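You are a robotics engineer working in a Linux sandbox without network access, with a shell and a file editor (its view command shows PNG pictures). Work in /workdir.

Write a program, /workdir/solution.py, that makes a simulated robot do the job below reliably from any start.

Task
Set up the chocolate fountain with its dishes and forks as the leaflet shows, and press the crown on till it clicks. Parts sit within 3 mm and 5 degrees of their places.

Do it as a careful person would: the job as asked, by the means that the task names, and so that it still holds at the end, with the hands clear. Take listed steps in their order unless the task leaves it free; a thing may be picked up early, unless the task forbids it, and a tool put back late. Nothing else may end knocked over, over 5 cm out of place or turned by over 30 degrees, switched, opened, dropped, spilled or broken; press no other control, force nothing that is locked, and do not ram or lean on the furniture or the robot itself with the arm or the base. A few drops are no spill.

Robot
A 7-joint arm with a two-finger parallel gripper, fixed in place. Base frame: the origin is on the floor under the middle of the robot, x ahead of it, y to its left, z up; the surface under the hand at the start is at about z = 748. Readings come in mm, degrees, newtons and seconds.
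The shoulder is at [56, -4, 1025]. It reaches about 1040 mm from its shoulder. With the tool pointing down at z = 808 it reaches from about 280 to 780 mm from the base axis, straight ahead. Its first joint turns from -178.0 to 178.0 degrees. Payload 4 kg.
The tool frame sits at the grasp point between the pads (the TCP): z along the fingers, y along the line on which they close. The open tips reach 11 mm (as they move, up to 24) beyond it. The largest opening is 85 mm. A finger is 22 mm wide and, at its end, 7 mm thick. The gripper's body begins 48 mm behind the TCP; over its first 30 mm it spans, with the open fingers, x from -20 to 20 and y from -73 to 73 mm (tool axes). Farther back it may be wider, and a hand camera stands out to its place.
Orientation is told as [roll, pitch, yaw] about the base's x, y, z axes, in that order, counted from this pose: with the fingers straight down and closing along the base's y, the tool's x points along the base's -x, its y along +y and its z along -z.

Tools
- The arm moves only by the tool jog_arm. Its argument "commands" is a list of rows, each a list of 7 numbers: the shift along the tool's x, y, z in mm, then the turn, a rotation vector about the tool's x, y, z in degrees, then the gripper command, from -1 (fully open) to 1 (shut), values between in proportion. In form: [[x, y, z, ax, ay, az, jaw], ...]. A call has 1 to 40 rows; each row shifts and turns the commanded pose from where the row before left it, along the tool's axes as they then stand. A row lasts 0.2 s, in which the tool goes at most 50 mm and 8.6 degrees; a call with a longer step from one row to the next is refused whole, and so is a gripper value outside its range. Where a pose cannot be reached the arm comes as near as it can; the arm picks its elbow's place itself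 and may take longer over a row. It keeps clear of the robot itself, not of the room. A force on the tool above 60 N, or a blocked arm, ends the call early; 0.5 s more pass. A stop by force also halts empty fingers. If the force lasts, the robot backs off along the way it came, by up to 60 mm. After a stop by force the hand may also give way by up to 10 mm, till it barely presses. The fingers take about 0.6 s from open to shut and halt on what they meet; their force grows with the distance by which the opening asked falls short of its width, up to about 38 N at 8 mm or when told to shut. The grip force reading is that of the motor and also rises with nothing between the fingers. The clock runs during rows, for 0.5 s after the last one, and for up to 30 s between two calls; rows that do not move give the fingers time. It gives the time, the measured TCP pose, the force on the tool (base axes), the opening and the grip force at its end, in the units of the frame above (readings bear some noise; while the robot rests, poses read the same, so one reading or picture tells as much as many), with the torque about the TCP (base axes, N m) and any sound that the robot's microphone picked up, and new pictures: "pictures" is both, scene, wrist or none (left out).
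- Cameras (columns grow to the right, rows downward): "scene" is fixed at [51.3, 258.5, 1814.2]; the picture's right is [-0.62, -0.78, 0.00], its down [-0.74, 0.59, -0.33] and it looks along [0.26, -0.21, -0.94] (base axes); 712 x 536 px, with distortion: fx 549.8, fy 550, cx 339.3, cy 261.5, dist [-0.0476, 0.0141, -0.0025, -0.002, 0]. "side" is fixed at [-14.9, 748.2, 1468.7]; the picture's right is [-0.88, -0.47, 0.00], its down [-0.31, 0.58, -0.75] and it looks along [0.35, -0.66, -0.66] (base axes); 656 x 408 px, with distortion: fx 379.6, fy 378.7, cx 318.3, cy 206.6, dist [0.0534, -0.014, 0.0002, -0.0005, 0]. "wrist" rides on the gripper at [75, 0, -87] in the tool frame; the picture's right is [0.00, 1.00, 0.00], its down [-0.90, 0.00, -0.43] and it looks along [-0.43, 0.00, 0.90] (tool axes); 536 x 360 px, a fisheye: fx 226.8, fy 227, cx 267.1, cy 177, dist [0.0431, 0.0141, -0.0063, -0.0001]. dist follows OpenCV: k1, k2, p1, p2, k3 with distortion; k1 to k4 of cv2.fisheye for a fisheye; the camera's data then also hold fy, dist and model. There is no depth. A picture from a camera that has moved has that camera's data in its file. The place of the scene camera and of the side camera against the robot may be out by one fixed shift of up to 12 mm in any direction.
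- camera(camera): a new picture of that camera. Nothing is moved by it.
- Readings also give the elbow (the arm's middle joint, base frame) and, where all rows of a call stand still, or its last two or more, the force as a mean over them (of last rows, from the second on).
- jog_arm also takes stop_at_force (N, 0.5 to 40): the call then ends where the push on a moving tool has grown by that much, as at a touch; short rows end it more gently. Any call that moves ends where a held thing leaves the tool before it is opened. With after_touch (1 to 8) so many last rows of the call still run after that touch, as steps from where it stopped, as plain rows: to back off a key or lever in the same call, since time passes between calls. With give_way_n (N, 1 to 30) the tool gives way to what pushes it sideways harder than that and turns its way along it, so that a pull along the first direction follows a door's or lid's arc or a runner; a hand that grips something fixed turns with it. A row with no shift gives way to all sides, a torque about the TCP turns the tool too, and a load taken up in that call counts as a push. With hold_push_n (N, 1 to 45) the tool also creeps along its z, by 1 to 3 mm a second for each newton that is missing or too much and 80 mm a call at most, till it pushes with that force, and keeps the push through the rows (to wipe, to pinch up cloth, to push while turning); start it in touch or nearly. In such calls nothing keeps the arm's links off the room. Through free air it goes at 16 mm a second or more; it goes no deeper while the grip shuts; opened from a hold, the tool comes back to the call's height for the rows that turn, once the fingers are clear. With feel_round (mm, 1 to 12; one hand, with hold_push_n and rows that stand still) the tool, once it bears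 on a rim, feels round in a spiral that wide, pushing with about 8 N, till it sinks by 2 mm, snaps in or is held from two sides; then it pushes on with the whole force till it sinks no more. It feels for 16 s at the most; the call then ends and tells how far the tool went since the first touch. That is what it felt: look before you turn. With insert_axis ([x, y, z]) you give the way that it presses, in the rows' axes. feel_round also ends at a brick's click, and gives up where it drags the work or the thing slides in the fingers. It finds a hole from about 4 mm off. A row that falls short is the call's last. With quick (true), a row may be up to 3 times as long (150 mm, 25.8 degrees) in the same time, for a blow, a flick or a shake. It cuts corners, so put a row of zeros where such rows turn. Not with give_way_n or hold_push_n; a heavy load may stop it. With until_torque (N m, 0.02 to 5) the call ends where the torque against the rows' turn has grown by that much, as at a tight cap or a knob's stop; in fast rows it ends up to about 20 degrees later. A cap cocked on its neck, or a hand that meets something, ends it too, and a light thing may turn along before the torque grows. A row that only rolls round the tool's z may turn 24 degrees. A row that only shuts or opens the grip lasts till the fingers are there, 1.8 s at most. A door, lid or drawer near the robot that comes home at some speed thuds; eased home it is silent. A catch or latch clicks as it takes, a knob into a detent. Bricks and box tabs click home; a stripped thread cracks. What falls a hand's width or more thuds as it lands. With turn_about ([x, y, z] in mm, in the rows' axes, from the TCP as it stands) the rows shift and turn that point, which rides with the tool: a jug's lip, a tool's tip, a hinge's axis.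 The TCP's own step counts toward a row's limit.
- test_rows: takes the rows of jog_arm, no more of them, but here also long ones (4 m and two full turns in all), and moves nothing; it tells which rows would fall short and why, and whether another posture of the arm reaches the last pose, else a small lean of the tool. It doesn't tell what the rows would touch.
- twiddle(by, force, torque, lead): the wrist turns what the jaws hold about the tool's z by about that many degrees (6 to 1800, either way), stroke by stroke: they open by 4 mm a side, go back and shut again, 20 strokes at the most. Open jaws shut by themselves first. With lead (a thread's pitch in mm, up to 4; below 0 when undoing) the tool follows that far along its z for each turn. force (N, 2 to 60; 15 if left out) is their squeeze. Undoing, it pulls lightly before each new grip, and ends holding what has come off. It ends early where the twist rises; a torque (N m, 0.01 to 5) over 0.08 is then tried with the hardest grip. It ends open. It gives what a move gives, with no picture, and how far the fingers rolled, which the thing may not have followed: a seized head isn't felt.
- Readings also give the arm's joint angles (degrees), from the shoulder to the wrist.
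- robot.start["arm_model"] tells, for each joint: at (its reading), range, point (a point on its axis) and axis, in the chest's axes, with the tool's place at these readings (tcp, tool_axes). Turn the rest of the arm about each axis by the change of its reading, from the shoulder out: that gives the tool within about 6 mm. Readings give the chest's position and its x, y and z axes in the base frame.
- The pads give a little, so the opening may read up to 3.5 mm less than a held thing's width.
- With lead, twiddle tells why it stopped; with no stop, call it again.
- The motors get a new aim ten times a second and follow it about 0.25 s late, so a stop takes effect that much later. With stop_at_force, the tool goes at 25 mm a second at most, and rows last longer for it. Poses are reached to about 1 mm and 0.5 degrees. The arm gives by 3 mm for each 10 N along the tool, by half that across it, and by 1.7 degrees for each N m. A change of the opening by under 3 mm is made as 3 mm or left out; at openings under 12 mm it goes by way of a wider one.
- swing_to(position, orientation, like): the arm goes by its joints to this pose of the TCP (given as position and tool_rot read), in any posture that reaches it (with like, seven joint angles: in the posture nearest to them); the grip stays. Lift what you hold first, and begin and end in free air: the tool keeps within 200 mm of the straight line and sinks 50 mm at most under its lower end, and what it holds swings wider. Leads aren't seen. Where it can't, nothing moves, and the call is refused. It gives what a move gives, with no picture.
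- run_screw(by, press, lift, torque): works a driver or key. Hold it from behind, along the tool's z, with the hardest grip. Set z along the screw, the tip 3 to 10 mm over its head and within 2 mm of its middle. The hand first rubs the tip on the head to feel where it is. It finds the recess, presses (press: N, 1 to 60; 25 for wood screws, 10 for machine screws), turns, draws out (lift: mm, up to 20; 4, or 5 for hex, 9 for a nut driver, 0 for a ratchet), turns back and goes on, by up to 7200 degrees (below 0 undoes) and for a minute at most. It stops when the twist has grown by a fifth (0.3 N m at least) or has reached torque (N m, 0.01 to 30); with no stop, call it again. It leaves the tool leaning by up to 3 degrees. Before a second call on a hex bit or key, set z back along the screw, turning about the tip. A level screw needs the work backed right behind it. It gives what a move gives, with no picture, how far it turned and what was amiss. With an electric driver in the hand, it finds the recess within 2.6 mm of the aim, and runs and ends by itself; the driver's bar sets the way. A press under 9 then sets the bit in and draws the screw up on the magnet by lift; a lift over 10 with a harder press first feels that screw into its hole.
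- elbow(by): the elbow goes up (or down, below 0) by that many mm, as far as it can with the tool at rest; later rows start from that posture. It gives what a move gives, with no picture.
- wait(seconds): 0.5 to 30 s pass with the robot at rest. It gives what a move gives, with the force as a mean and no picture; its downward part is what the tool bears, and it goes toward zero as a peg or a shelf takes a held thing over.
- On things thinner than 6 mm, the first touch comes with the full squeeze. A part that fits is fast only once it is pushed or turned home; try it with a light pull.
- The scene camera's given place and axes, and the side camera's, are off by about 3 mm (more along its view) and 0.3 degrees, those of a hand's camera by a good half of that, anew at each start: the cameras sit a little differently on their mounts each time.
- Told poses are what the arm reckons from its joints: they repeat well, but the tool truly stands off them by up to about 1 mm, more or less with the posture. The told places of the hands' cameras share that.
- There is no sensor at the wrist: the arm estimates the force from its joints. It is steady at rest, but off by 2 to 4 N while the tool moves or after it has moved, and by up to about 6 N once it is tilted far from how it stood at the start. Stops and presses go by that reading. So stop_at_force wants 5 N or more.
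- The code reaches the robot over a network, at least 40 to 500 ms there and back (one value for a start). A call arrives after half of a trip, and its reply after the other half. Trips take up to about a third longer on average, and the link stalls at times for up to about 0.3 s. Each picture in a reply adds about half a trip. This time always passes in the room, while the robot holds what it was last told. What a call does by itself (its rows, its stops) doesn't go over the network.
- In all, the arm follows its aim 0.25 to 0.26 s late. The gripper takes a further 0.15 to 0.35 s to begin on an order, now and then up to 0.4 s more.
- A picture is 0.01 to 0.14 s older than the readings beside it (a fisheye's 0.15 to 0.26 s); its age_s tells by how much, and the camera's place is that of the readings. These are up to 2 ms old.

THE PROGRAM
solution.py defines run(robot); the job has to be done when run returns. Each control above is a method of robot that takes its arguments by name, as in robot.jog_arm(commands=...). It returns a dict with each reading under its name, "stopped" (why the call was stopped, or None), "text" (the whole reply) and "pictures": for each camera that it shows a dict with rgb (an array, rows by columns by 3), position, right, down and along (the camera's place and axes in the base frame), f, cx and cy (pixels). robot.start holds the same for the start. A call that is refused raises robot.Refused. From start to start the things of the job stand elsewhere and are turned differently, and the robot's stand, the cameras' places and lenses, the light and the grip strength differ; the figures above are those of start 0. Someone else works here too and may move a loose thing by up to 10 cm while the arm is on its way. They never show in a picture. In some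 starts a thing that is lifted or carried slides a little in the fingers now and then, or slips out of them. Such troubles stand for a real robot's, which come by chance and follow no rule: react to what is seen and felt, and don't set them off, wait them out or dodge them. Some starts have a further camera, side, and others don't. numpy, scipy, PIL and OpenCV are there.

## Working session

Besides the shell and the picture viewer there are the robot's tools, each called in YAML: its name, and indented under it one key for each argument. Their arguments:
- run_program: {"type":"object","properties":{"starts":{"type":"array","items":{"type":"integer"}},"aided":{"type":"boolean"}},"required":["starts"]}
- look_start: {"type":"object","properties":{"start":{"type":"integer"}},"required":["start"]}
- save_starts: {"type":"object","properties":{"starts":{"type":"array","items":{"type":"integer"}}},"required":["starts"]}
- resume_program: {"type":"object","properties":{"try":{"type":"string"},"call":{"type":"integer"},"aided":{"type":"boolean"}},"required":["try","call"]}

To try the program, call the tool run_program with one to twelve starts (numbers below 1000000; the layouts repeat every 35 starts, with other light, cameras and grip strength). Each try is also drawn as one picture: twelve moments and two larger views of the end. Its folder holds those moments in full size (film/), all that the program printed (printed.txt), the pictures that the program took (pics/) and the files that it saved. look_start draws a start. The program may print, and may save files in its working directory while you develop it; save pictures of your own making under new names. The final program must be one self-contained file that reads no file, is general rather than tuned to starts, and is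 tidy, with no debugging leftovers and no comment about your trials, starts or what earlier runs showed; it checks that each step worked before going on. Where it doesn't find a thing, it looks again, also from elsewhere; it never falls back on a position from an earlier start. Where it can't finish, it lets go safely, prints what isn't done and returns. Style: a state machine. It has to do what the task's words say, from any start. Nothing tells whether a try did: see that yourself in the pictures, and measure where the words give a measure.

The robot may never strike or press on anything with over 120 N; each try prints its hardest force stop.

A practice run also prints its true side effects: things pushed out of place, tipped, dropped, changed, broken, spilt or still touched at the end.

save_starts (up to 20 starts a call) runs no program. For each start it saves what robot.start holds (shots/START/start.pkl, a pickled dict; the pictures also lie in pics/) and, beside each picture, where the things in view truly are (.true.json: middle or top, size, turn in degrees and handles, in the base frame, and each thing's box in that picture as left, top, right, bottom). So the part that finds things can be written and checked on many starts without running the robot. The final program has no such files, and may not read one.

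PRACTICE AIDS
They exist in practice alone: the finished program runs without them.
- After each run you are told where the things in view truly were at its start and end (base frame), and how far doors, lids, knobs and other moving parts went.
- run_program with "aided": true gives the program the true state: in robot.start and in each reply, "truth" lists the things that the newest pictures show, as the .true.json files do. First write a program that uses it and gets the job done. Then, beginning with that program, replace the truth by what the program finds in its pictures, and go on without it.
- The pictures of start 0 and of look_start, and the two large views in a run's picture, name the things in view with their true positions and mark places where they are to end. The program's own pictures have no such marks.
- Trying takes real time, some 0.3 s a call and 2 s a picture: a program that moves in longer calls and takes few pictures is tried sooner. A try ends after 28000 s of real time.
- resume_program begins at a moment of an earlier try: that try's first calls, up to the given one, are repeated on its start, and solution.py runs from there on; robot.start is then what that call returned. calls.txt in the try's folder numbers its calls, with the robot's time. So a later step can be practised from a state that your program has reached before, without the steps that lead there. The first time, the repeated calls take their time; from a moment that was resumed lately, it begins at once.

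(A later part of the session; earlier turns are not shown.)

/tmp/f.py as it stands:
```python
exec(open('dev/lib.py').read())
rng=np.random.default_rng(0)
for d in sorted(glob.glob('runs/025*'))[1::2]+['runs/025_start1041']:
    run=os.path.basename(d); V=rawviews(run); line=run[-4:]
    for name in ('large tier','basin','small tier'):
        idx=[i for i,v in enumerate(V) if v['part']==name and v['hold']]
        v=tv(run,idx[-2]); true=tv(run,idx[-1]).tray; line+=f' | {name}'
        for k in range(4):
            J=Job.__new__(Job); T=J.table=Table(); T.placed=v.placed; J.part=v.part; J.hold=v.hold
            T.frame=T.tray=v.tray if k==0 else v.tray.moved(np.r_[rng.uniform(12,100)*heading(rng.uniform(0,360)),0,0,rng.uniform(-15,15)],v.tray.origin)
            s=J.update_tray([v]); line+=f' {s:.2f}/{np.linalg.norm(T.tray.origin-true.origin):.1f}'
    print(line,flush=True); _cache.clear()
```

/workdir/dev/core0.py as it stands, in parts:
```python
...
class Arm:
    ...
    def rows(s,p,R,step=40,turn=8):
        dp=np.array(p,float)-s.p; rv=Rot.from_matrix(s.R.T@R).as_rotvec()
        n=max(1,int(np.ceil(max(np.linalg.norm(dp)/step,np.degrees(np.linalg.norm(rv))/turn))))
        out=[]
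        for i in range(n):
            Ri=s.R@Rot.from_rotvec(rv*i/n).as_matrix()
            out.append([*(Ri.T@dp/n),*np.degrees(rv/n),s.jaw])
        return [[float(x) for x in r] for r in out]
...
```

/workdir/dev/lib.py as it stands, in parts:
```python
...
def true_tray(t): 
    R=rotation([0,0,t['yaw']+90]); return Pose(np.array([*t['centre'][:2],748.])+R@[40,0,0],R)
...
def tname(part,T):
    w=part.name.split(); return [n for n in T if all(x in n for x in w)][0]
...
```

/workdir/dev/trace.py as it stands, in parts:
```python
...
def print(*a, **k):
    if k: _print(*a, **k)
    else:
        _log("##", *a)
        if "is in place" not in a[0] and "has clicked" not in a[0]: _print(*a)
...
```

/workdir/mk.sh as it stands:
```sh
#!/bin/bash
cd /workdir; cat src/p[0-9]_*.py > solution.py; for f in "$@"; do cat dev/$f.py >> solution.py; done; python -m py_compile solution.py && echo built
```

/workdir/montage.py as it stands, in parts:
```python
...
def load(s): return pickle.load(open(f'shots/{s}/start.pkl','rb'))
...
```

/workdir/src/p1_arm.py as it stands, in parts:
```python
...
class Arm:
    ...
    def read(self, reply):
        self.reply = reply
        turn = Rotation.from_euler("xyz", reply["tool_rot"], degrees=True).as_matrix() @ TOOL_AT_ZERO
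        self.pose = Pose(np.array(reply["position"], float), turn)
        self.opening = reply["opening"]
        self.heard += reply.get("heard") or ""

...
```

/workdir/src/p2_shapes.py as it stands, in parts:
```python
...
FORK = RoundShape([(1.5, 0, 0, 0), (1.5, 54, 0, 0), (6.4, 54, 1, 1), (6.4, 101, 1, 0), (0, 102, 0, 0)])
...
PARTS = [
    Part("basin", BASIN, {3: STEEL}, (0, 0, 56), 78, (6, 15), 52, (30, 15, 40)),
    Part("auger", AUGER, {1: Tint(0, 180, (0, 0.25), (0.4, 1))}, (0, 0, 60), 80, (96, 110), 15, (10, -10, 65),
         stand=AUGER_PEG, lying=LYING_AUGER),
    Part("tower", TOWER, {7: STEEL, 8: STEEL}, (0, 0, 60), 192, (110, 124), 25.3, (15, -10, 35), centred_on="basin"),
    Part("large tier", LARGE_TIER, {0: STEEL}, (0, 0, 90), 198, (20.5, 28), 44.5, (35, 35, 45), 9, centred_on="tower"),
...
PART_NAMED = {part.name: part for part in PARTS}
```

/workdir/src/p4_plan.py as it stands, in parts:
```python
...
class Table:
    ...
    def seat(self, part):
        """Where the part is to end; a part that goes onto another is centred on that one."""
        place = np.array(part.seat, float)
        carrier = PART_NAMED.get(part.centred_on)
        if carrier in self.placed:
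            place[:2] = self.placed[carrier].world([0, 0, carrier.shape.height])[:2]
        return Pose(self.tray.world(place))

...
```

run_program:
  starts: [1073,3001,3031,3023,3050,3010,3049,3094,3020,3073]
  aided: true

```text
start 1073: the program ran to its end; ended at 905 s after 550 calls; force stops 0; side effects: none; picture: runs/040_start1073/film.png
truly, at the start (base frame, mm): chocolate fountain base middle [264.0, 460.0, 786.0], turned -45.0 degrees; fountain basin middle [35.0, 772.0, 775.0], turned -42.0 degrees; spiral auger middle [547.0, 318.0, 825.0], turned -45.0 degrees; fountain tower middle [484.0, 382.0, 828.0], turned -45.0 degrees; large fountain tier middle [32.0, 575.0, 776.0], turned -42.0 degrees; middle fountain tier middle [-85.0, 667.0, 775.0], turned -42.0 degrees; small fountain tier middle [157.0, 686.0, 773.0], turned -42.0 degrees; strawberry dish middle [433.0, 157.0, 780.0], turned -45.0 degrees; marshmallow dish middle [339.0, 250.0, 780.0], turned -45.0 degrees; banana dish middle [479.0, 36.0, 775.0], turned 88.0 degrees; fudge dish middle [386.0, 204.0, 780.0], turned -45.0 degrees; blue dipping fork middle [550.0, 181.0, 814.0], turned -45.0 degrees; green dipping fork middle [457.0, 275.0, 814.0], turned -45.0 degrees; orange dipping fork middle [410.0, 321.0, 814.0], turned -45.0 degrees; purple dipping fork middle [503.0, 228.0, 814.0], turned -45.0 degrees; fountain crown middle [611.0, 255.0, 772.0], turned -45.0 degrees
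truly, at the end (base frame, mm): chocolate fountain base middle [264.0, 460.0, 786.0], turned -45.0 degrees; fountain basin middle [293.0, 488.0, 819.0], turned -68.0 degrees; spiral auger middle [292.0, 488.0, 873.0], turned -7.0 degrees; fountain tower middle [292.0, 487.0, 876.0], turned -25.0 degrees; large fountain tier middle [293.0, 486.0, 854.0], turned -64.0 degrees; middle fountain tier middle [292.0, 487.0, 886.0], turned -76.0 degrees; small fountain tier middle [292.0, 486.0, 917.0], turned -57.0 degrees; strawberry dish middle [136.0, 467.0, 776.0], turned 37.0 degrees; marshmallow dish middle [181.0, 421.0, 776.0], turned -98.0 degrees; banana dish middle [226.0, 377.0, 776.0], turned -132.0 degrees; fudge dish middle [272.0, 331.0, 776.0], turned 23.0 degrees; blue dipping fork middle [179.0, 528.0, 816.0], turned -10.0 degrees; green dipping fork middle [232.0, 580.0, 816.0], turned -7.0 degrees; orange dipping fork middle [384.0, 427.0, 816.0], turned -37.0 degrees; purple dipping fork middle [332.0, 375.0, 816.0], turned -23.0 degrees; fountain crown middle [292.0, 487.0, 948.0], turned 0.0 degrees
The middle tier has left the fingers.
The fountain is set up.

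start 3001: the program ran to its end; ended at 1042 s after 604 calls; force stops 0; side effects: none; picture: runs/040_start3001/film.png
truly, at the start (base frame, mm): chocolate fountain base middle [371.0, 354.0, 786.0], turned -45.0 degrees; fountain basin middle [165.0, 658.0, 775.0], turned -45.0 degrees; spiral auger middle [653.0, 212.0, 825.0], turned -45.0 degrees; fountain tower middle [590.0, 276.0, 828.0], turned -45.0 degrees; large fountain tier middle [153.0, 461.0, 776.0], turned -45.0 degrees; middle fountain tier middle [-35.0, 560.0, 770.0], turned 4.0 degrees; small fountain tier middle [283.0, 566.0, 773.0], turned -45.0 degrees; strawberry dish middle [539.0, 51.0, 780.0], turned -45.0 degrees; marshmallow dish middle [445.0, 144.0, 780.0], turned -45.0 degrees; banana dish middle [585.0, 4.0, 780.0], turned -45.0 degrees; fudge dish middle [492.0, 98.0, 780.0], turned -45.0 degrees; blue dipping fork middle [656.0, 75.0, 814.0], turned -45.0 degrees; green dipping fork middle [563.0, 168.0, 814.0], turned -45.0 degrees; orange dipping fork middle [516.0, 215.0, 814.0], turned -45.0 degrees; purple dipping fork middle [610.0, 122.0, 814.0], turned -45.0 degrees; fountain crown middle [717.0, 148.0, 772.0], turned -45.0 degrees
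truly, at the end (base frame, mm): chocolate fountain base middle [371.0, 354.0, 786.0], turned -45.0 degrees; fountain basin middle [398.0, 382.0, 819.0], turned -87.0 degrees; spiral auger middle [398.0, 382.0, 873.0], turned -27.0 degrees; fountain tower middle [398.0, 382.0, 876.0], turned -57.0 degrees; large fountain tier middle [397.0, 383.0, 854.0], turned -82.0 degrees; middle fountain tier middle [398.0, 382.0, 886.0], turned -56.0 degrees; small fountain tier middle [398.0, 383.0, 917.0], turned -63.0 degrees; strawberry dish middle [242.0, 361.0, 776.0], turned 42.0 degrees; marshmallow dish middle [288.0, 315.0, 776.0], turned -75.0 degrees; banana dish middle [332.0, 270.0, 776.0], turned 68.0 degrees; fudge dish middle [378.0, 225.0, 776.0], turned 0.0 degrees; blue dipping fork middle [286.0, 422.0, 816.0], turned 6.0 degrees; green dipping fork middle [338.0, 474.0, 816.0], turned -1.0 degrees; orange dipping fork middle [491.0, 321.0, 816.0], turned -30.0 degrees; purple dipping fork middle [438.0, 269.0, 816.0], turned -23.0 degrees; fountain crown middle [398.0, 382.0, 948.0], turned -23.0 degrees
The fountain is set up.

start 3031: the program ran to its end; ended at 968 s after 539 calls; force stops 0; side effects: none; picture: runs/040_start3031/film.png
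truly, at the start (base frame, mm): chocolate fountain base middle [300.0, 354.0, 786.0], turned -45.0 degrees; fountain basin middle [94.0, 658.0, 775.0], turned -45.0 degrees; spiral auger middle [583.0, 212.0, 825.0], turned -45.0 degrees; fountain tower middle [519.0, 276.0, 828.0], turned -45.0 degrees; large fountain tier middle [82.0, 461.0, 776.0], turned -45.0 degrees; middle fountain tier middle [-30.0, 559.0, 775.0], turned -45.0 degrees; small fountain tier middle [212.0, 566.0, 773.0], turned -45.0 degrees; strawberry dish middle [468.0, 51.0, 780.0], turned -45.0 degrees; marshmallow dish middle [336.0, 138.0, 780.0], turned -83.0 degrees; banana dish middle [515.0, 4.0, 780.0], turned -45.0 degrees; fudge dish middle [421.0, 98.0, 780.0], turned -45.0 degrees; blue dipping fork middle [585.0, 75.0, 814.0], turned -45.0 degrees; green dipping fork middle [492.0, 168.0, 814.0], turned -45.0 degrees; orange dipping fork middle [445.0, 215.0, 814.0], turned -45.0 degrees; purple dipping fork middle [539.0, 122.0, 814.0], turned -45.0 degrees; fountain crown middle [646.0, 149.0, 772.0], turned -45.0 degrees
truly, at the end (base frame, mm): chocolate fountain base middle [300.0, 354.0, 786.0], turned -45.0 degrees; fountain basin middle [328.0, 381.0, 819.0], turned -83.0 degrees; spiral auger middle [328.0, 382.0, 873.0], turned -15.0 degrees; fountain tower middle [328.0, 381.0, 876.0], turned 1.0 degrees; large fountain tier middle [328.0, 380.0, 854.0], turned -75.0 degrees; middle fountain tier middle [329.0, 381.0, 886.0], turned -90.0 degrees; small fountain tier middle [328.0, 381.0, 917.0], turned -67.0 degrees; strawberry dish middle [171.0, 361.0, 776.0], turned 45.0 degrees; marshmallow dish middle [216.0, 315.0, 776.0], turned -121.0 degrees;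 banana dish middle [261.0, 271.0, 776.0], turned 68.0 degrees; fudge dish middle [307.0, 224.0, 776.0], turned 24.0 degrees; blue dipping fork middle [215.0, 422.0, 816.0], turned 15.0 degrees; green dipping fork middle [267.0, 474.0, 816.0], turned -1.0 degrees; orange dipping fork middle [420.0, 321.0, 816.0], turned -31.0 degrees; purple dipping fork middle [368.0, 269.0, 816.0], turned -22.0 degrees; fountain crown middle [328.0, 381.0, 948.0], turned -16.0 degrees
The fingers missed the fudge dish.
The fountain is set up.

start 3023: the program ran to its end; ended at 975 s after 557 calls; force stops 0; side effects: none; picture: runs/040_start3023/film.png
truly, at the start (base frame, mm): chocolate fountain base middle [229.0, 424.0, 786.0], turned -45.0 degrees; fountain basin middle [24.0, 728.0, 775.0], turned -45.0 degrees; spiral auger middle [512.0, 283.0, 825.0], turned -45.0 degrees; fountain tower middle [448.0, 347.0, 828.0], turned -45.0 degrees; large fountain tier middle [11.0, 532.0, 776.0], turned -45.0 degrees; middle fountain tier middle [-157.0, 633.0, 772.0], turned 36.0 degrees; small fountain tier middle [141.0, 636.0, 773.0], turned -45.0 degrees; strawberry dish middle [257.0, 201.0, 780.0], turned 110.0 degrees; marshmallow dish middle [370.0, 50.0, 774.0], turned -35.0 degrees; banana dish middle [444.0, 75.0, 780.0], turned -45.0 degrees; fudge dish middle [351.0, 168.0, 780.0], turned -45.0 degrees; blue dipping fork middle [515.0, 146.0, 814.0], turned -45.0 degrees; green dipping fork middle [421.0, 239.0, 814.0], turned -45.0 degrees; orange dipping fork middle [375.0, 286.0, 814.0], turned -45.0 degrees; purple dipping fork middle [468.0, 193.0, 814.0], turned -45.0 degrees; fountain crown middle [575.0, 219.0, 772.0], turned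 -45.0 degrees
truly, at the end (base frame, mm): chocolate fountain base middle [229.0, 424.0, 786.0], turned -45.0 degrees; fountain basin middle [257.0, 452.0, 819.0], turned -68.0 degrees; spiral auger middle [257.0, 452.0, 873.0], turned -8.0 degrees; fountain tower middle [256.0, 452.0, 876.0], turned -22.0 degrees; large fountain tier middle [256.0, 452.0, 854.0], turned -75.0 degrees; middle fountain tier middle [256.0, 453.0, 886.0], turned -11.0 degrees; small fountain tier middle [256.0, 453.0, 917.0], turned -63.0 degrees; strawberry dish middle [101.0, 431.0, 776.0], turned 170.0 degrees; marshmallow dish middle [145.0, 387.0, 776.0], turned 95.0 degrees; banana dish middle [190.0, 341.0, 776.0], turned 52.0 degrees; fudge dish middle [236.0, 296.0, 776.0], turned 17.0 degrees; blue dipping fork middle [144.0, 492.0, 816.0], turned 25.0 degrees; green dipping fork middle [196.0, 545.0, 816.0], turned -1.0 degrees; orange dipping fork middle [349.0, 392.0, 816.0], turned -37.0 degrees; purple dipping fork middle [297.0, 339.0, 816.0], turned -36.0 degrees; fountain crown middle [256.0, 452.0, 948.0], turned 0.0 degrees
The small tier has left the fingers.
The fingers missed the fudge dish.
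The fountain is set up.

start 3050: the program ran to its end; ended at 927 s after 537 calls; force stops 0; side effects: none; picture: runs/040_start3050/film.png
truly, at the start (base frame, mm): chocolate fountain base middle [370.0, 495.0, 786.0], turned -45.0 degrees; fountain basin middle [165.0, 799.0, 775.0], turned -45.0 degrees; spiral auger middle [653.0, 349.0, 825.0], turned -45.0 degrees; fountain tower middle [589.0, 413.0, 828.0], turned -45.0 degrees; large fountain tier middle [152.0, 603.0, 776.0], turned -45.0 degrees; middle fountain tier middle [41.0, 700.0, 775.0], turned -45.0 degrees; small fountain tier middle [283.0, 707.0, 773.0], turned -45.0 degrees; strawberry dish middle [538.0, 188.0, 780.0], turned -45.0 degrees; marshmallow dish middle [445.0, 281.0, 780.0], turned -45.0 degrees; banana dish middle [613.0, 62.0, 771.0], turned -149.0 degrees; fudge dish middle [491.0, 235.0, 780.0], turned -45.0 degrees; blue dipping fork middle [655.0, 212.0, 814.0], turned -45.0 degrees; green dipping fork middle [562.0, 305.0, 814.0], turned -45.0 degrees; orange dipping fork middle [515.0, 352.0, 814.0], turned -45.0 degrees; purple dipping fork middle [609.0, 258.0, 814.0], turned -45.0 degrees; fountain crown middle [716.0, 285.0, 772.0], turned -45.0 degrees
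truly, at the end (base frame, mm): chocolate fountain base middle [370.0, 495.0, 786.0], turned -45.0 degrees; fountain basin middle [398.0, 523.0, 819.0], turned -68.0 degrees; spiral auger middle [398.0, 523.0, 873.0], turned -15.0 degrees; fountain tower middle [398.0, 524.0, 876.0], turned -22.0 degrees; large fountain tier middle [399.0, 524.0, 854.0], turned -68.0 degrees; middle fountain tier middle [398.0, 524.0, 886.0], turned -76.0 degrees; small fountain tier middle [398.0, 524.0, 917.0], turned -60.0 degrees; strawberry dish middle [242.0, 503.0, 776.0], turned 30.0 degrees; marshmallow dish middle [287.0, 457.0, 776.0], turned -90.0 degrees; banana dish middle [332.0, 412.0, 776.0], turned -84.0 degrees; fudge dish middle [378.0, 367.0, 776.0], turned 15.0 degrees; blue dipping fork middle [286.0, 563.0, 816.0], turned 2.0 degrees; green dipping fork middle [338.0, 615.0, 816.0], turned -9.0 degrees; orange dipping fork middle [491.0, 463.0, 816.0], turned -38.0 degrees; purple dipping fork middle [438.0, 410.0, 816.0], turned -22.0 degrees; fountain crown middle [398.0, 524.0, 948.0], turned -8.0 degrees
The fountain is set up.

start 3010: the program ran to its end; ended at 1400 s after 722 calls; force stops 0; side effects: none; picture: runs/040_start3010/film.png
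truly, at the start (base frame, mm): chocolate fountain base middle [412.0, 38.0, 786.0], turned -90.0 degrees; fountain basin middle [470.0, 396.0, 775.0], turned -88.0 degrees; spiral auger middle [505.0, -262.0, 825.0], turned -88.0 degrees; fountain tower middle [502.0, -172.0, 828.0], turned -88.0 degrees; large fountain tier middle [327.0, 260.0, 776.0], turned -88.0 degrees; middle fountain tier middle [266.0, 430.0, 773.0], turned 28.0 degrees; small fountain tier middle [494.0, 249.0, 773.0], turned -88.0 degrees; strawberry dish middle [311.0, -301.0, 780.0], turned -88.0 degrees; marshmallow dish middle [307.0, -169.0, 780.0], turned -88.0 degrees; banana dish middle [313.0, -367.0, 780.0], turned -88.0 degrees; fudge dish middle [309.0, -235.0, 780.0], turned -88.0 degrees; blue dipping fork middle [413.0, -364.0, 814.0], turned -88.0 degrees; green dipping fork middle [409.0, -232.0, 814.0], turned -88.0 degrees; orange dipping fork middle [406.0, -166.0, 814.0], turned -88.0 degrees; purple dipping fork middle [411.0, -298.0, 814.0], turned -88.0 degrees; fountain crown middle [245.0, -310.0, 766.0], turned -75.0 degrees
truly, at the end (base frame, mm): chocolate fountain base middle [412.0, 38.0, 786.0], turned -90.0 degrees; fountain basin middle [452.0, 37.0, 819.0], turned -148.0 degrees; spiral auger middle [452.0, 37.0, 873.0], turned -50.0 degrees; fountain tower middle [453.0, 36.0, 876.0], turned -112.0 degrees; large fountain tier middle [453.0, 36.0, 854.0], turned -55.0 degrees; middle fountain tier middle [453.0, 36.0, 886.0], turned -27.0 degrees; small fountain tier middle [454.0, 36.0, 917.0], turned -101.0 degrees; strawberry dish middle [327.0, 134.0, 776.0], turned 26.0 degrees; marshmallow dish middle [327.0, 70.0, 776.0], turned -126.0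 degrees; banana dish middle [326.0, 5.0, 776.0], turned 25.0 degrees; fudge dish middle [327.0, -58.0, 776.0], turned -50.0 degrees; blue dipping fork middle [400.0, 146.0, 816.0], turned -22.0 degrees; green dipping fork middle [474.0, 146.0, 816.0], turned -37.0 degrees; orange dipping fork middle [474.0, -70.0, 816.0], turned -73.0 degrees; purple dipping fork middle [400.0, -70.0, 816.0], turned -68.0 degrees; fountain crown middle [453.0, 36.0, 948.0], turned -60.0 degrees
The fountain is set up.

start 3049: the program ran to its end; ended at 878 s after 518 calls; force stops 0; side effects: none; picture: runs/040_start3049/film.png
truly, at the start (base frame, mm): chocolate fountain base middle [335.0, 530.0, 786.0], turned -45.0 degrees; fountain basin middle [115.0, 847.0, 775.0], turned -45.0 degrees; spiral auger middle [618.0, 389.0, 825.0], turned -45.0 degrees; fountain tower middle [554.0, 453.0, 828.0], turned -45.0 degrees; large fountain tier middle [102.0, 651.0, 776.0], turned -45.0 degrees; middle fountain tier middle [-79.0, 762.0, 771.0], turned -34.0 degrees; small fountain tier middle [232.0, 756.0, 773.0], turned -45.0 degrees; strawberry dish middle [432.0, 197.0, 768.0], turned 82.0 degrees; marshmallow dish middle [384.0, 318.0, 780.0], turned 61.0 degrees; banana dish middle [550.0, 181.0, 780.0], turned -45.0 degrees; fudge dish middle [457.0, 275.0, 780.0], turned -45.0 degrees; blue dipping fork middle [621.0, 252.0, 814.0], turned -45.0 degrees; green dipping fork middle [527.0, 345.0, 814.0], turned -45.0 degrees; orange dipping fork middle [481.0, 392.0, 814.0], turned -45.0 degrees; purple dipping fork middle [574.0, 299.0, 814.0], turned -45.0 degrees; fountain crown middle [682.0, 326.0, 772.0], turned -45.0 degrees
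truly, at the end (base frame, mm): chocolate fountain base middle [335.0, 530.0, 786.0], turned -45.0 degrees; fountain basin middle [362.0, 558.0, 819.0], turned -76.0 degrees; spiral auger middle [363.0, 558.0, 873.0], turned -21.0 degrees; fountain tower middle [362.0, 558.0, 876.0], turned -31.0 degrees; large fountain tier middle [361.0, 557.0, 854.0], turned -75.0 degrees; middle fountain tier middle [361.0, 558.0, 886.0], turned -82.0 degrees; small fountain tier middle [361.0, 558.0, 917.0], turned -60.0 degrees; strawberry dish middle [206.0, 538.0, 776.0], turned 159.0 degrees; marshmallow dish middle [251.0, 492.0, 776.0], turned 9.0 degrees; banana dish middle [297.0, 448.0, 776.0], turned 37.0 degrees; fudge dish middle [342.0, 402.0, 776.0], turned -30.0 degrees; blue dipping fork middle [250.0, 598.0, 816.0], turned 7.0 degrees; green dipping fork middle [302.0, 651.0, 816.0], turned -13.0 degrees; orange dipping fork middle [455.0, 498.0, 816.0], turned -36.0 degrees; purple dipping fork middle [403.0, 446.0, 816.0], turned -24.0 degrees; fountain crown middle [362.0, 558.0, 948.0], turned -13.0 degrees
The fountain is set up.

start 3094: the program ran to its end; ended at 1044 s after 505 calls; force stops 0; side effects: none; picture: runs/040_start3094/film.png
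truly, at the start (base frame, mm): chocolate fountain base middle [370.0, 424.0, 786.0], turned -45.0 degrees; fountain basin middle [136.0, 737.0, 775.0], turned -41.0 degrees; spiral auger middle [646.0, 276.0, 825.0], turned -45.0 degrees; fountain tower middle [582.0, 339.0, 828.0], turned -45.0 degrees; large fountain tier middle [138.0, 540.0, 776.0], turned -41.0 degrees; middle fountain tier middle [20.0, 629.0, 775.0], turned -41.0 degrees; small fountain tier middle [260.0, 654.0, 773.0], turned -41.0 degrees; strawberry dish middle [533.0, 114.0, 780.0], turned -45.0 degrees; marshmallow dish middle [439.0, 207.0, 780.0], turned -45.0 degrees; banana dish middle [576.0, 44.0, 780.0], turned -151.0 degrees; fudge dish middle [486.0, 160.0, 780.0], turned -45.0 degrees; blue dipping fork middle [650.0, 139.0, 814.0], turned -45.0 degrees; green dipping fork middle [556.0, 232.0, 814.0], turned -45.0 degrees; orange dipping fork middle [509.0, 278.0, 814.0], turned -45.0 degrees; purple dipping fork middle [603.0, 185.0, 814.0], turned -45.0 degrees; fountain crown middle [710.0, 213.0, 772.0], turned -45.0 degrees
truly, at the end (base frame, mm): chocolate fountain base middle [370.0, 424.0, 786.0], turned -45.0 degrees; fountain basin middle [399.0, 454.0, 819.0], turned -63.0 degrees; spiral auger middle [399.0, 453.0, 873.0], turned -12.0 degrees; fountain tower middle [400.0, 455.0, 876.0], turned -22.0 degrees; large fountain tier middle [400.0, 455.0, 854.0], turned -63.0 degrees; middle fountain tier middle [399.0, 455.0, 886.0], turned -79.0 degrees; small fountain tier middle [400.0, 455.0, 917.0], turned -63.0 degrees; strawberry dish middle [242.0, 432.0, 776.0], turned 46.0 degrees; marshmallow dish middle [287.0, 386.0, 776.0], turned -82.0 degrees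; banana dish middle [333.0, 341.0, 776.0], turned -53.0 degrees; fudge dish middle [378.0, 295.0, 776.0], turned 9.0 degrees; blue dipping fork middle [286.0, 492.0, 816.0], turned 8.0 degrees; green dipping fork middle [338.0, 545.0, 816.0], turned -8.0 degrees; orange dipping fork middle [490.0, 392.0, 816.0], turned -31.0 degrees; purple dipping fork middle [438.0, 340.0, 816.0], turned -24.0 degrees; fountain crown middle [400.0, 455.0, 948.0], turned -14.0 degrees
The fountain is set up.

start 3020: the program ran to its end; ended at 858 s after 527 calls; force stops 0; side effects: none; picture: runs/040_start3020/film.png
truly, at the start (base frame, mm): chocolate fountain base middle [335.0, 460.0, 786.0], turned -45.0 degrees; fountain basin middle [124.0, 762.0, 775.0], turned -44.0 degrees; spiral auger middle [618.0, 318.0, 825.0], turned -45.0 degrees; fountain tower middle [554.0, 382.0, 828.0], turned -45.0 degrees; large fountain tier middle [116.0, 565.0, 776.0], turned -44.0 degrees; middle fountain tier middle [2.0, 660.0, 775.0], turned -44.0 degrees; small fountain tier middle [243.0, 672.0, 773.0], turned -44.0 degrees; strawberry dish middle [503.0, 157.0, 780.0], turned -45.0 degrees; marshmallow dish middle [393.0, 239.0, 780.0], turned 26.0 degrees; banana dish middle [552.0, 39.0, 775.0], turned 70.0 degrees; fudge dish middle [457.0, 204.0, 780.0], turned -45.0 degrees; blue dipping fork middle [621.0, 181.0, 814.0], turned -45.0 degrees; green dipping fork middle [527.0, 275.0, 814.0], turned -45.0 degrees; orange dipping fork middle [481.0, 321.0, 814.0], turned -45.0 degrees; purple dipping fork middle [574.0, 228.0, 814.0], turned -45.0 degrees; fountain crown middle [682.0, 255.0, 772.0], turned -45.0 degrees
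truly, at the end (base frame, mm): chocolate fountain base middle [335.0, 460.0, 786.0], turned -45.0 degrees; fountain basin middle [364.0, 489.0, 819.0], turned -66.0 degrees; spiral auger middle [364.0, 488.0, 873.0], turned -17.0 degrees; fountain tower middle [365.0, 489.0, 876.0], turned -23.0 degrees; large fountain tier middle [365.0, 489.0, 854.0], turned -74.0 degrees; middle fountain tier middle [366.0, 489.0, 886.0], turned -82.0 degrees; small fountain tier middle [365.0, 488.0, 917.0], turned -56.0 degrees; strawberry dish middle [207.0, 467.0, 776.0], turned 37.0 degrees; marshmallow dish middle [251.0, 421.0, 776.0], turned -19.0 degrees; banana dish middle [298.0, 376.0, 776.0], turned -155.0 degrees; fudge dish middle [343.0, 331.0, 776.0], turned 8.0 degrees; blue dipping fork middle [250.0, 528.0, 816.0], turned 8.0 degrees; green dipping fork middle [302.0, 580.0, 816.0], turned -9.0 degrees; orange dipping fork middle [455.0, 427.0, 816.0], turned -37.0 degrees; purple dipping fork middle [403.0, 375.0, 816.0], turned -24.0 degrees; fountain crown middle [365.0, 489.0, 948.0], turned -6.0 degrees
The small tier has left the fingers.
The fountain is set up.

start 3073: the program ran to its end; ended at 1069 s after 533 calls; force stops 0; side effects: none; picture: runs/040_start3073/film.png
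truly, at the start (base frame, mm): chocolate fountain base middle [335.0, 389.0, 786.0], turned -45.0 degrees; fountain basin middle [122.0, 683.0, 775.0], turned -42.0 degrees; spiral auger middle [618.0, 247.0, 825.0], turned -45.0 degrees; fountain tower middle [554.0, 311.0, 828.0], turned -45.0 degrees; large fountain tier middle [120.0, 486.0, 776.0], turned -42.0 degrees; middle fountain tier middle [3.0, 578.0, 775.0], turned -42.0 degrees; small fountain tier middle [244.0, 598.0, 773.0], turned -42.0 degrees; strawberry dish middle [448.0, 40.0, 774.0], turned 130.0 degrees; marshmallow dish middle [385.0, 164.0, 780.0], turned -59.0 degrees; banana dish middle [550.0, 40.0, 780.0], turned -45.0 degrees; fudge dish middle [457.0, 133.0, 780.0], turned -45.0 degrees; blue dipping fork middle [621.0, 110.0, 814.0], turned -45.0 degrees; green dipping fork middle [528.0, 204.0, 814.0], turned -45.0 degrees; orange dipping fork middle [481.0, 250.0, 814.0], turned -45.0 degrees; purple dipping fork middle [574.0, 157.0, 814.0], turned -45.0 degrees; fountain crown middle [682.0, 184.0, 772.0], turned -45.0 degrees
truly, at the end (base frame, mm): chocolate fountain base middle [335.0, 389.0, 786.0], turned -45.0 degrees; fountain basin middle [363.0, 417.0, 819.0], turned -72.0 degrees; spiral auger middle [363.0, 417.0, 873.0], turned -15.0 degrees; fountain tower middle [363.0, 417.0, 876.0], turned -21.0 degrees; large fountain tier middle [363.0, 417.0, 854.0], turned -80.0 degrees; middle fountain tier middle [364.0, 418.0, 886.0], turned -91.0 degrees; small fountain tier middle [364.0, 417.0, 917.0], turned -63.0 degrees; strawberry dish middle [206.0, 396.0, 776.0], turned -151.0 degrees; marshmallow dish middle [252.0, 351.0, 776.0], turned -96.0 degrees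; banana dish middle [297.0, 306.0, 776.0], turned 52.0 degrees; fudge dish middle [343.0, 261.0, 776.0], turned -15.0 degrees; blue dipping fork middle [250.0, 457.0, 816.0], turned 14.0 degrees; green dipping fork middle [303.0, 509.0, 816.0], turned 1.0 degrees; orange dipping fork middle [456.0, 356.0, 816.0], turned -31.0 degrees; purple dipping fork middle [403.0, 304.0, 816.0], turned -15.0 degrees; fountain crown middle [363.0, 417.0, 948.0], turned -15.0 degrees
The fountain is set up.
```

```bash
cd /workdir && ./mk.sh && python dev/sum2.py runs/035* | cut -c1-400
```

```text
built
Traceback (most recent call last):
  File "/workdir/dev/sum2.py", line 3, in <module>
    L=open(d+'/trace.txt').read().split('\n'); out=[]; buf=[]; view=''
      ~~~~^^^^^^^^^^^^^^^^
FileNotFoundError: [Errno 2] No such file or directory: 'runs/035*/trace.txt'
```

```bash
cd /workdir && python dev/sum2.py runs/040* | cut -c1-330; cat > dev/ends.py <<'EOF'
exec(open('dev/lib.py').read())
names=['basin','auger','tower','large tier','middle tier','small tier','crown']; rows={}
for d in sorted(glob.glob('runs/0*/views.pkl')):
    run=d.split('/')[1]
    if run<sys.argv[1] or run[:3] in('024','034'): continue
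    V=pickle.load(open(d,'rb')); T={}
    for v in V[-8:]: T.update({t['name']:t for t in v.get('truth') or []})
    try:
        b=T['chocolate fountain base']; R=true_tray(b).turn
        est=[true_tray(b).origin[:2]]+[np.array(T[tname(p,T)]['centre'][:2])-(R@[*p.seat[:2],0])[:2] for p in PARTS if p.shape is FORK]
        o=np.mean(est,0); off=[(R.T@[*(np.array(T[tname(PART_NAMED[n],T)]['centre'][:2])-o),0])[:2] for n in names]
    except (KeyError,IndexError): continue
    if np.abs(off).max()<8: rows[run]=np.array(off)
A=np.array(list(rows.values())); N=np.linalg.norm(A,axis=2); print(len(A))
for i,n in enumerate(names): print(f'{n:12} mean {A[:,i].mean(0)} sd {A[:,i].std(0)} pct50/90/max {np.percentile(N[:,i],[50,90,100])}  vs basin {np.percentile(np.linalg.norm(A[:,i]-A[:,0],axis=1),[50,100])} vs tower {np.percentile(np.linalg.norm(A[:,i]-A[:,2],axis=1),[50,100])}')
print([(r,round(float(n),1)) for r,n in zip(rows,N.max(1)) if n>2.4])
EOF
python dev/ends.py 015
```

```text
040_start1073 The middle tier has left the fingers.; CARRY>FIND_PART middle tier v46; FIND_PART>FIND_PART middle tier v51
040_start3001 tower 18 touches; TAKE>FIND_PART large tier v37; FIND_PART>FIND_PART large tier v42
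040_start3010 FIND_PART>FIND_PART crown v70; FIND_PART>FIND_PART crown v82; SHORT FIND_PART crown; FIND_PART>FIND_PART crown v94; FIND_PART>FIND_PART crown v106; SHORT FIND_PART crown; FIND_PART>FIND_PART crown v118; neighbour moved
040_start3020 SHORT TAKE basin; small tier TOUCH in take; The small tier has left the fingers.; TAKE>FIND_PART small tier v54; FIND_PART>FIND_PART small tier v59
040_start3023 The small tier has left the fingers.; CARRY>FIND_PART small tier v54; FIND_PART>FIND_PART small tier v59; The fingers missed the fudge dish.; TAKE>FIND_PART fudge dish v78; FIND_PART>FIND_PART fudge dish v83
040_start3031 The fingers missed the fudge dish.; TAKE>FIND_PART fudge dish v69; FIND_PART>FIND_PART fudge dish v74
040_start3049 
040_start3050 SHORT CARRY banana dish; CARRY>SET_DOWN banana dish v79; SET_DOWN>FIND_PART banana dish v79
040_start3073 crown 8 touches
040_start3094 
111
basin        mean [-0.11 -0.22] sd [0.69 0.59] pct50/90/max [0.87 1.42 1.74]  vs basin [0. 0.] vs tower [1.   1.41]
auger        mean [-0.27 -0.08] sd [0.53 0.45] pct50/90/max [0.67 1.05 1.48]  vs basin [0.   1.41] vs tower [1.   2.24]
tower        mean [-0.11 -0.23] sd [0.92 0.85] pct50/90/max [1.13 1.86 2.69]  vs basin [1.   1.41] vs tower [0. 0.]
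large tier   mean [-0.22 -0.3 ] sd [1.15 1.08] pct50/90/max [1.42 2.34 3.08]  vs basin [1.   2.24] vs tower [1.   1.41]
middle tier  mean [ 0.05 -0.21] sd [0.99 0.99] pct50/90/max [1.19 2.24 2.98]  vs basin [1.   2.24] vs tower [0.   1.41]
small tier   mean [-0.03 -0.2 ] sd [1.07 0.99] pct50/90/max [1.27 2.21 2.83]  vs basin [1.   2.24] vs tower [1.   1.41]
crown        mean [-0.11 -0.23] sd [0.92 0.85] pct50/90/max [1.13 1.86 2.69]  vs basin [1.   1.41] vs tower [0. 0.]
[('015_start104', 2.8), ('016_start115', 3.1), ('019_start176', 2.7), ('020_start234', 2.7), ('020_start68', 2.4), ('021_start1004', 2.8), ('022_start1016', 2.8), ('022_start1020', 2.8), ('025_start1033', 2.5), ('026_start1045', 2.4), ('027_start1057', 2.7), ('040_start3010', 2.8), ('040_start3020', 3.0), ('040_start3049', 2.8), ('040_start3094', 2.7)]
```

```bash
cd /workdir; ls; ./mk.sh; wc -l solution.py src/*; ls runs | tail -5; cat src/p4_plan.py
```

```text
__pycache__
bak
dev
mk.sh
mont.py
montage.py
pics
runs
shots
solution.py
src
start0
t10.py
t2.py
t3.py
t4.py
t5.py
t6.py
t7.py
t8.py
t9.py
truth.py
v
built
  1839 solution.py
   122 src/p0_head.py
   170 src/p1_arm.py
   270 src/p2_shapes.py
   490 src/p3_vision.py
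   268 src/p4_plan.py
   519 src/p5_job.py
  3678 total
040_start3031
040_start3049
040_start3050
040_start3073
040_start3094

# ---------------------------------------------------------------- what is where

class Table:
    """What is known of the things on the table."""

    # Boxes that the hand stays out of: beyond the table's ends, where chairs stand, and round the leaflet.
    KEEP_OUT = (((-135, 530, -50), (900, 900, 250)), ((-135, -900, -50), (900, -530, 250)),
                ((200, -260, 0), (600, 260, 240)))

    def __init__(self):
        self.frame = None  # the tray's pose as first seen, in which KEEP_OUT is given
        self.tray = None
        self.loose = {}    # part: its pose where it was last seen
        self.placed = {}   # part: its pose in the tray's frame
        self.stands = {}   # part: the pose of the tube or peg that it came on
        self.spots = {}    # part: a flat place where it was seen standing
        self.misses = []   # (part, pose) for each time that the part was sought or taken there in vain
        self.handled = set()

    def note(self, part, pose):
        self.loose[part] = pose
        if pose.tilt < 1 and not self.over_tray(pose.origin, part.shape.radius):
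            if part.stand:
                self.stands[part] = pose
            else:
                self.spots.setdefault(part, pose.origin)

    def over_tray(self, point, margin=0.0):
        x, y, _ = self.tray.local(point)
        low, high = TRAY.CORNERS.min(0) - margin, TRAY.CORNERS.max(0) + margin
        return low[0] < x < high[0] and low[1] < y < high[1]

    def seat(self, part):
        """Where the part is to end; a part that goes onto another is centred on that one."""
        place = np.array(part.seat, float)
        carrier = PART_NAMED.get(part.centred_on)
        if carrier in self.placed:
            place[:2] = self.placed[carrier].world([0, 0, carrier.shape.height])[:2]
        return Pose(self.tray.world(place))

    def assembled(self, tray, without=None):
        return [(part.shape, tray.carrying(pose)) for part, pose in self.placed.items() if part is not without]

    def solids(self, without=None):
        return ([(shape, self.tray.carrying(Pose(place))) for shape, place in TRAY.members if shape is not TRAY.RECESS]
                + self.assembled(self.tray, without) + [(part.stand, pose) for part, pose in self.stands.items()]
                + [(part.shape, pose) for part, pose in self.loose.items() if part is not without])

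    def clearance(self, points, without=None):
        """How near the points come to any known thing."""
        low, high, nearest = points.min(0), points.max(0), float(RoundShape.MARGIN)
        for shape, pose in self.solids(without):
            middle = pose.world(shape.middle)
            if np.linalg.norm(middle - np.clip(middle, low, high)) < np.hypot(shape.radius, shape.height / 2) + nearest:
                nearest = min(nearest, shape.distance(pose.local(points)))
        local = self.frame.local(points)
        return min(nearest, *(np.linalg.norm(local - np.clip(local, *box), axis=1).min() for box in self.KEEP_OUT))

    def possible(self, part, pose):
        """Whether the part could be lying there: over the table, on something, and not inside another thing."""
        lowest = pose.world(part.shape.hull)[:, 2].min() - TABLE_Z
        middle = pose.world(part.shape.middle)
        x, y, _ = self.frame.local(middle)
        if abs(y) > 520 or x < -265 or (x > 135 and abs(y) < 240):
            return False
        least = 4 if self.over_tray(middle, -part.shape.radius) and not part.shape.slender else -6
        if not least < lowest < (205 if self.over_tray(middle) else 45):
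            return False
        for shape, other in self.solids(part):
            if shape is part.stand or other.tilt > 45 or pose.tilt > 45 or lowest > 30:
                continue
            if (flat_distance(middle, other.world(shape.middle)) < 0.65 * (shape.radius + part.shape.radius)
                    and middle[2] < other.origin[2] + shape.height - 5):
                return False
        return True

    def doubts(self, part, pose=None):
        """How often the part has been sought in vain, in that pose or anywhere."""
        return sum(missed is part and (pose is None or np.linalg.norm(where.origin - pose.origin) < 15)
                   for missed, where in self.misses)

    def forget_if_doubted(self, part):
        if part in self.loose and self.doubts(part, self.loose[part]):
            del self.loose[part]

    def trust(self, part, pose):
        return 0.8 ** self.doubts(part, pose)

    def credit(self, part, pose):
        """From 0 to 1: how credible the pose is.

        A part that the hand has not been at is hardly upside down, and what shows where another part is
        known to be is more likely that one.
        """
        middle = pose.world(part.shape.middle)
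        unlikely = (pose.tilt > 135 and part not in self.handled) or any(
            other is not part and flat_distance(middle, where.world(other.shape.middle)) < other.shape.radius
            for other, where in self.loose.items())
        return self.possible(part, pose) * self.trust(part, pose) * (0.7 if unlikely else 1)


# ---------------------------------------------------------------- planning

@dataclass
class Plan:
    """How a part is taken, and the pose in which it is set down for a new grip, unless it goes to its seat."""
    lean: float
    spin: float
    opening: float
    rest: Pose = None


def tool_for(pose, spin, hold):
    """The tool's pose when the held part is in `pose`, with the hand turned by `spin` about the part's axis."""
    turn = pose.turn @ rotation([0, 0, spin]) @ hold.turn.T
    return Pose(pose.origin - turn @ hold.origin, turn)


def way_up(tool):
    """Upward, but along the pads' faces."""
    closing = tool.turn[:, 1]
    return unit(UP - closing * closing[2])


class Planner:
    """Chooses poses of the hand that the arm reaches and that keep clear of the things."""

    SPINS = np.arange(-180, 180, 7.5)
    VIEW_CHANGES = sorted(product(range(0, 200, 20), (0, -10, 10, -20, 20, -35, 30), (0, -30, 30, -60, 60)),
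                          key=lambda change: change[0] + 0.5 * abs(change[1]) + abs(change[2]))

    def __init__(self, model, table):
        self.model, self.table = model, table

    def awkwardness(self, tool):
        _, lean, roll = hand_angles(tool.turn)
        twist = self.model.twist(tool)
        if abs(twist) > 150 or abs(roll) > 35 or abs(lean) > 68:
            return np.inf
        return (twist / 70) ** 2 + (roll / 20) ** 2 + (max(abs(lean) - 35, 0) / 15) ** 2

    def tightness(self, part, tool, opening, floor, rise):
        """The cost of going down to the tool's pose with the fingers at this opening, and up again."""
        up = way_up(tool)
        opened, shut = (tool.world(hand_points(width)) for width in (opening, part.grip_width))
        if min(opened[:, 2].min(), shut[:, 2].min()) < floor + 0.5:
            return np.inf
        room = self.table.clearance(np.vstack([shut] + [opened + up * step for step in (0, 12, 25, 45, 70, 100)]), part)
        if room < 1.5 or not self.model.reaches(tool, tool.shifted(up * rise)):
            return np.inf
        return (max(14 - room, 0) / 5) ** 2

    @staticmethod
    def cheapest(options, extra_cost):
        """The (cost, option) that is cheapest once its extra cost, which is slow to reckon, is added."""
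        best = (np.inf, None)
        for cost, option in sorted(options, key=lambda item: item[0]):
            if cost >= best[0]:
                break
            best = min(best, (cost + extra_cost(option), option), key=lambda item: item[0])
        return best

    def release_opening(self, part):
        return part.grip_width + 10

    def placing(self, part, hold, rest=None):
        """The cost of putting the part, so held, on its seat or down in the rest pose, and the hand's spin for it."""
        target = rest or self.table.seat(part)
        floor = TABLE_Z + TRAY.TOP if rest is None else rest.world(part.shape.hull)[:, 2].min() - 1
        rise = max(part.entry - part.seat[2] + 20, 70) if rest is None else 70
        return self.cheapest(
            [(self.awkwardness(tool_for(target, spin, hold)), spin) for spin in self.SPINS],
            lambda spin: self.tightness(part, tool_for(target, spin, hold), self.release_opening(part), floor, rise))

    def rests(self, part, lying):
        """Poses of the part at the free spots, upright or on its side."""
        shape, poses = part.shape, []
        for owner, spot in self.table.spots.items():
            if not lying and owner.shape.radius >= shape.radius:
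                poses.append(Pose(spot))
            elif lying and owner.shape.radius >= 60:
                bearing = self.model.bearing(spot)
                poses += [shape.resting(spot - 35 * heading(bearing), spot[2], 90, bearing + turn)
                          for turn in (-90, 90, -135, 135, 180)]
        return [pose for pose in poses
                if self.table.clearance(pose.world(np.vstack([shape.hull, shape.middle])), part) > 12]

    def best_rest(self, part, hold, lying):
        """The cost, the spin and the pose for setting the part down, so held, where it can be gripped anew."""
        ways, next_hold = [(np.inf, None, None)], part.hold(55 if lying else part.leans[0])
        for rest in self.rests(part, lying):
            cost, spin = self.placing(part, hold, rest)
            if cost < min(way[0] for way in ways):
                ways.append((cost + self.placing(part, next_hold, rest)[0], spin, rest))
        return min(ways, key=lambda way: way[0])

    def delivery(self, part, lean):
        """The cost of going on with the part held at this lean, and the pose in which it is set down, if any."""
        best, least, most = part.leans
        hold, ways = part.hold(lean), [(np.inf, None)]
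        if least <= lean <= most:
            ways.append((((lean - best) / 15) ** 2 + self.placing(part, hold)[0], None))
        tilt = self.table.loose[part].tilt
        for lying, detour, helps in ((False, 12, tilt > 1 and not part.stand), (True, 40, tilt > 45 and part.shape.tips)):
            if helps and min(way[0] for way in ways) > detour:
                cost, _, rest = self.best_rest(part, hold, lying)
                ways.append((detour + cost, rest))
        return min(ways, key=lambda way: way[0])

    def taking(self, part, avoided):
        """The best plan for the part where it lies, unlike those to be avoided; None if there is none."""
        pose, deliveries, options = self.table.loose[part], {}, []
        floor = pose.world(part.shape.hull)[:, 2].min() - 1
        most = 65 if pose.tilt < 45 else 120
        for lean, spin in product(range(-most, most + 1, 5), self.SPINS):
            cost = self.awkwardness(tool_for(pose, spin, part.hold(lean))) + min(((lean - part.leans[0]) / 15) ** 2, 12)
            cost += sum(6 for plan in avoided if abs(wrapped(plan.spin - spin)) < 20)
            options += [(cost + (8 - margin) / 3, Plan(lean, spin, min(part.grip_width + 2 * margin, 85)))
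                        for margin in (8, 4.5)]

        def extra_cost(plan):
            tool = tool_for(pose, plan.spin, part.hold(plan.lean))
            cost = self.tightness(part, tool, plan.opening, floor, 110)
            if cost == np.inf:
                return cost
            if plan.lean not in deliveries:
                deliveries[plan.lean] = self.delivery(part, plan.lean)
            onward, plan.rest = deliveries[plan.lean]
            return cost + onward - min(((plan.lean - part.leans[0]) / 15) ** 2, 12)

        return self.cheapest(options, extra_cost)[1]

    def viewpoint(self, target, distance, side=0.0, twist=0.0, lean=15.0):
        """A tool pose that has the target near the picture's middle, `side` degrees to its right."""
        hand = hand_points(85)
        sight = unit(np.array([-0.36, np.tan(np.radians(side)), 0.93]))
        for farther, tilted, turned in self.VIEW_CHANGES:
            turn = hand_axes(self.model.bearing(target) + twist + turned, lean + tilted)
            tool = Pose(target - turn @ ((distance + farther) * sight + CAMERA_IN_TOOL), turn)
            points = tool.world(hand)
            if points[:, 2].min() > TABLE_Z + 75 and self.table.clearance(points) > 20 and self.model.wrist_bent(tool):
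                return tool
        return None

    def raised(self, pose, height):
        """The pose taken up to the height, and toward the middle of the arm's reach if need be."""
        if height <= pose.origin[2]:
            return pose
        inward = np.sign(500 - self.model.radius(pose.origin)) * heading(self.model.bearing(pose.origin))
        choices = (pose.at_height(height).shifted(step * inward) for step in range(0, 200, 15))
        return next((choice for choice in choices if self.model.reaches(choice)), pose.at_height(height))

    def route(self, start, end, points, lowest, easy):
        """The way up and round the column, and the way down to the end.

        The points (tool frame) go clear of things and above `lowest`; an easy way also keeps the wrist bent.
        """
        for height in min(start.origin[2], end.origin[2]) + np.arange(0, 330, 15):
            first, last = self.raised(start, height), self.raised(end, height)
            arc = [first, *self.model.arc(first, last)]
            swept = np.vstack([pose.world(points) for pose in arc])
            if swept[:, 2].min() < lowest or self.table.clearance(swept) < 18:
                continue
            if not easy or height > TABLE_Z + 300 or all(self.model.wrist_bent(pose) for pose in arc[::2]):
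                break
        up, down = ([self.raised(pose, level) for level in np.arange(pose.origin[2], height, 39)] for pose in (start, end))
        return up[1:] + arc, down[::-1]
```

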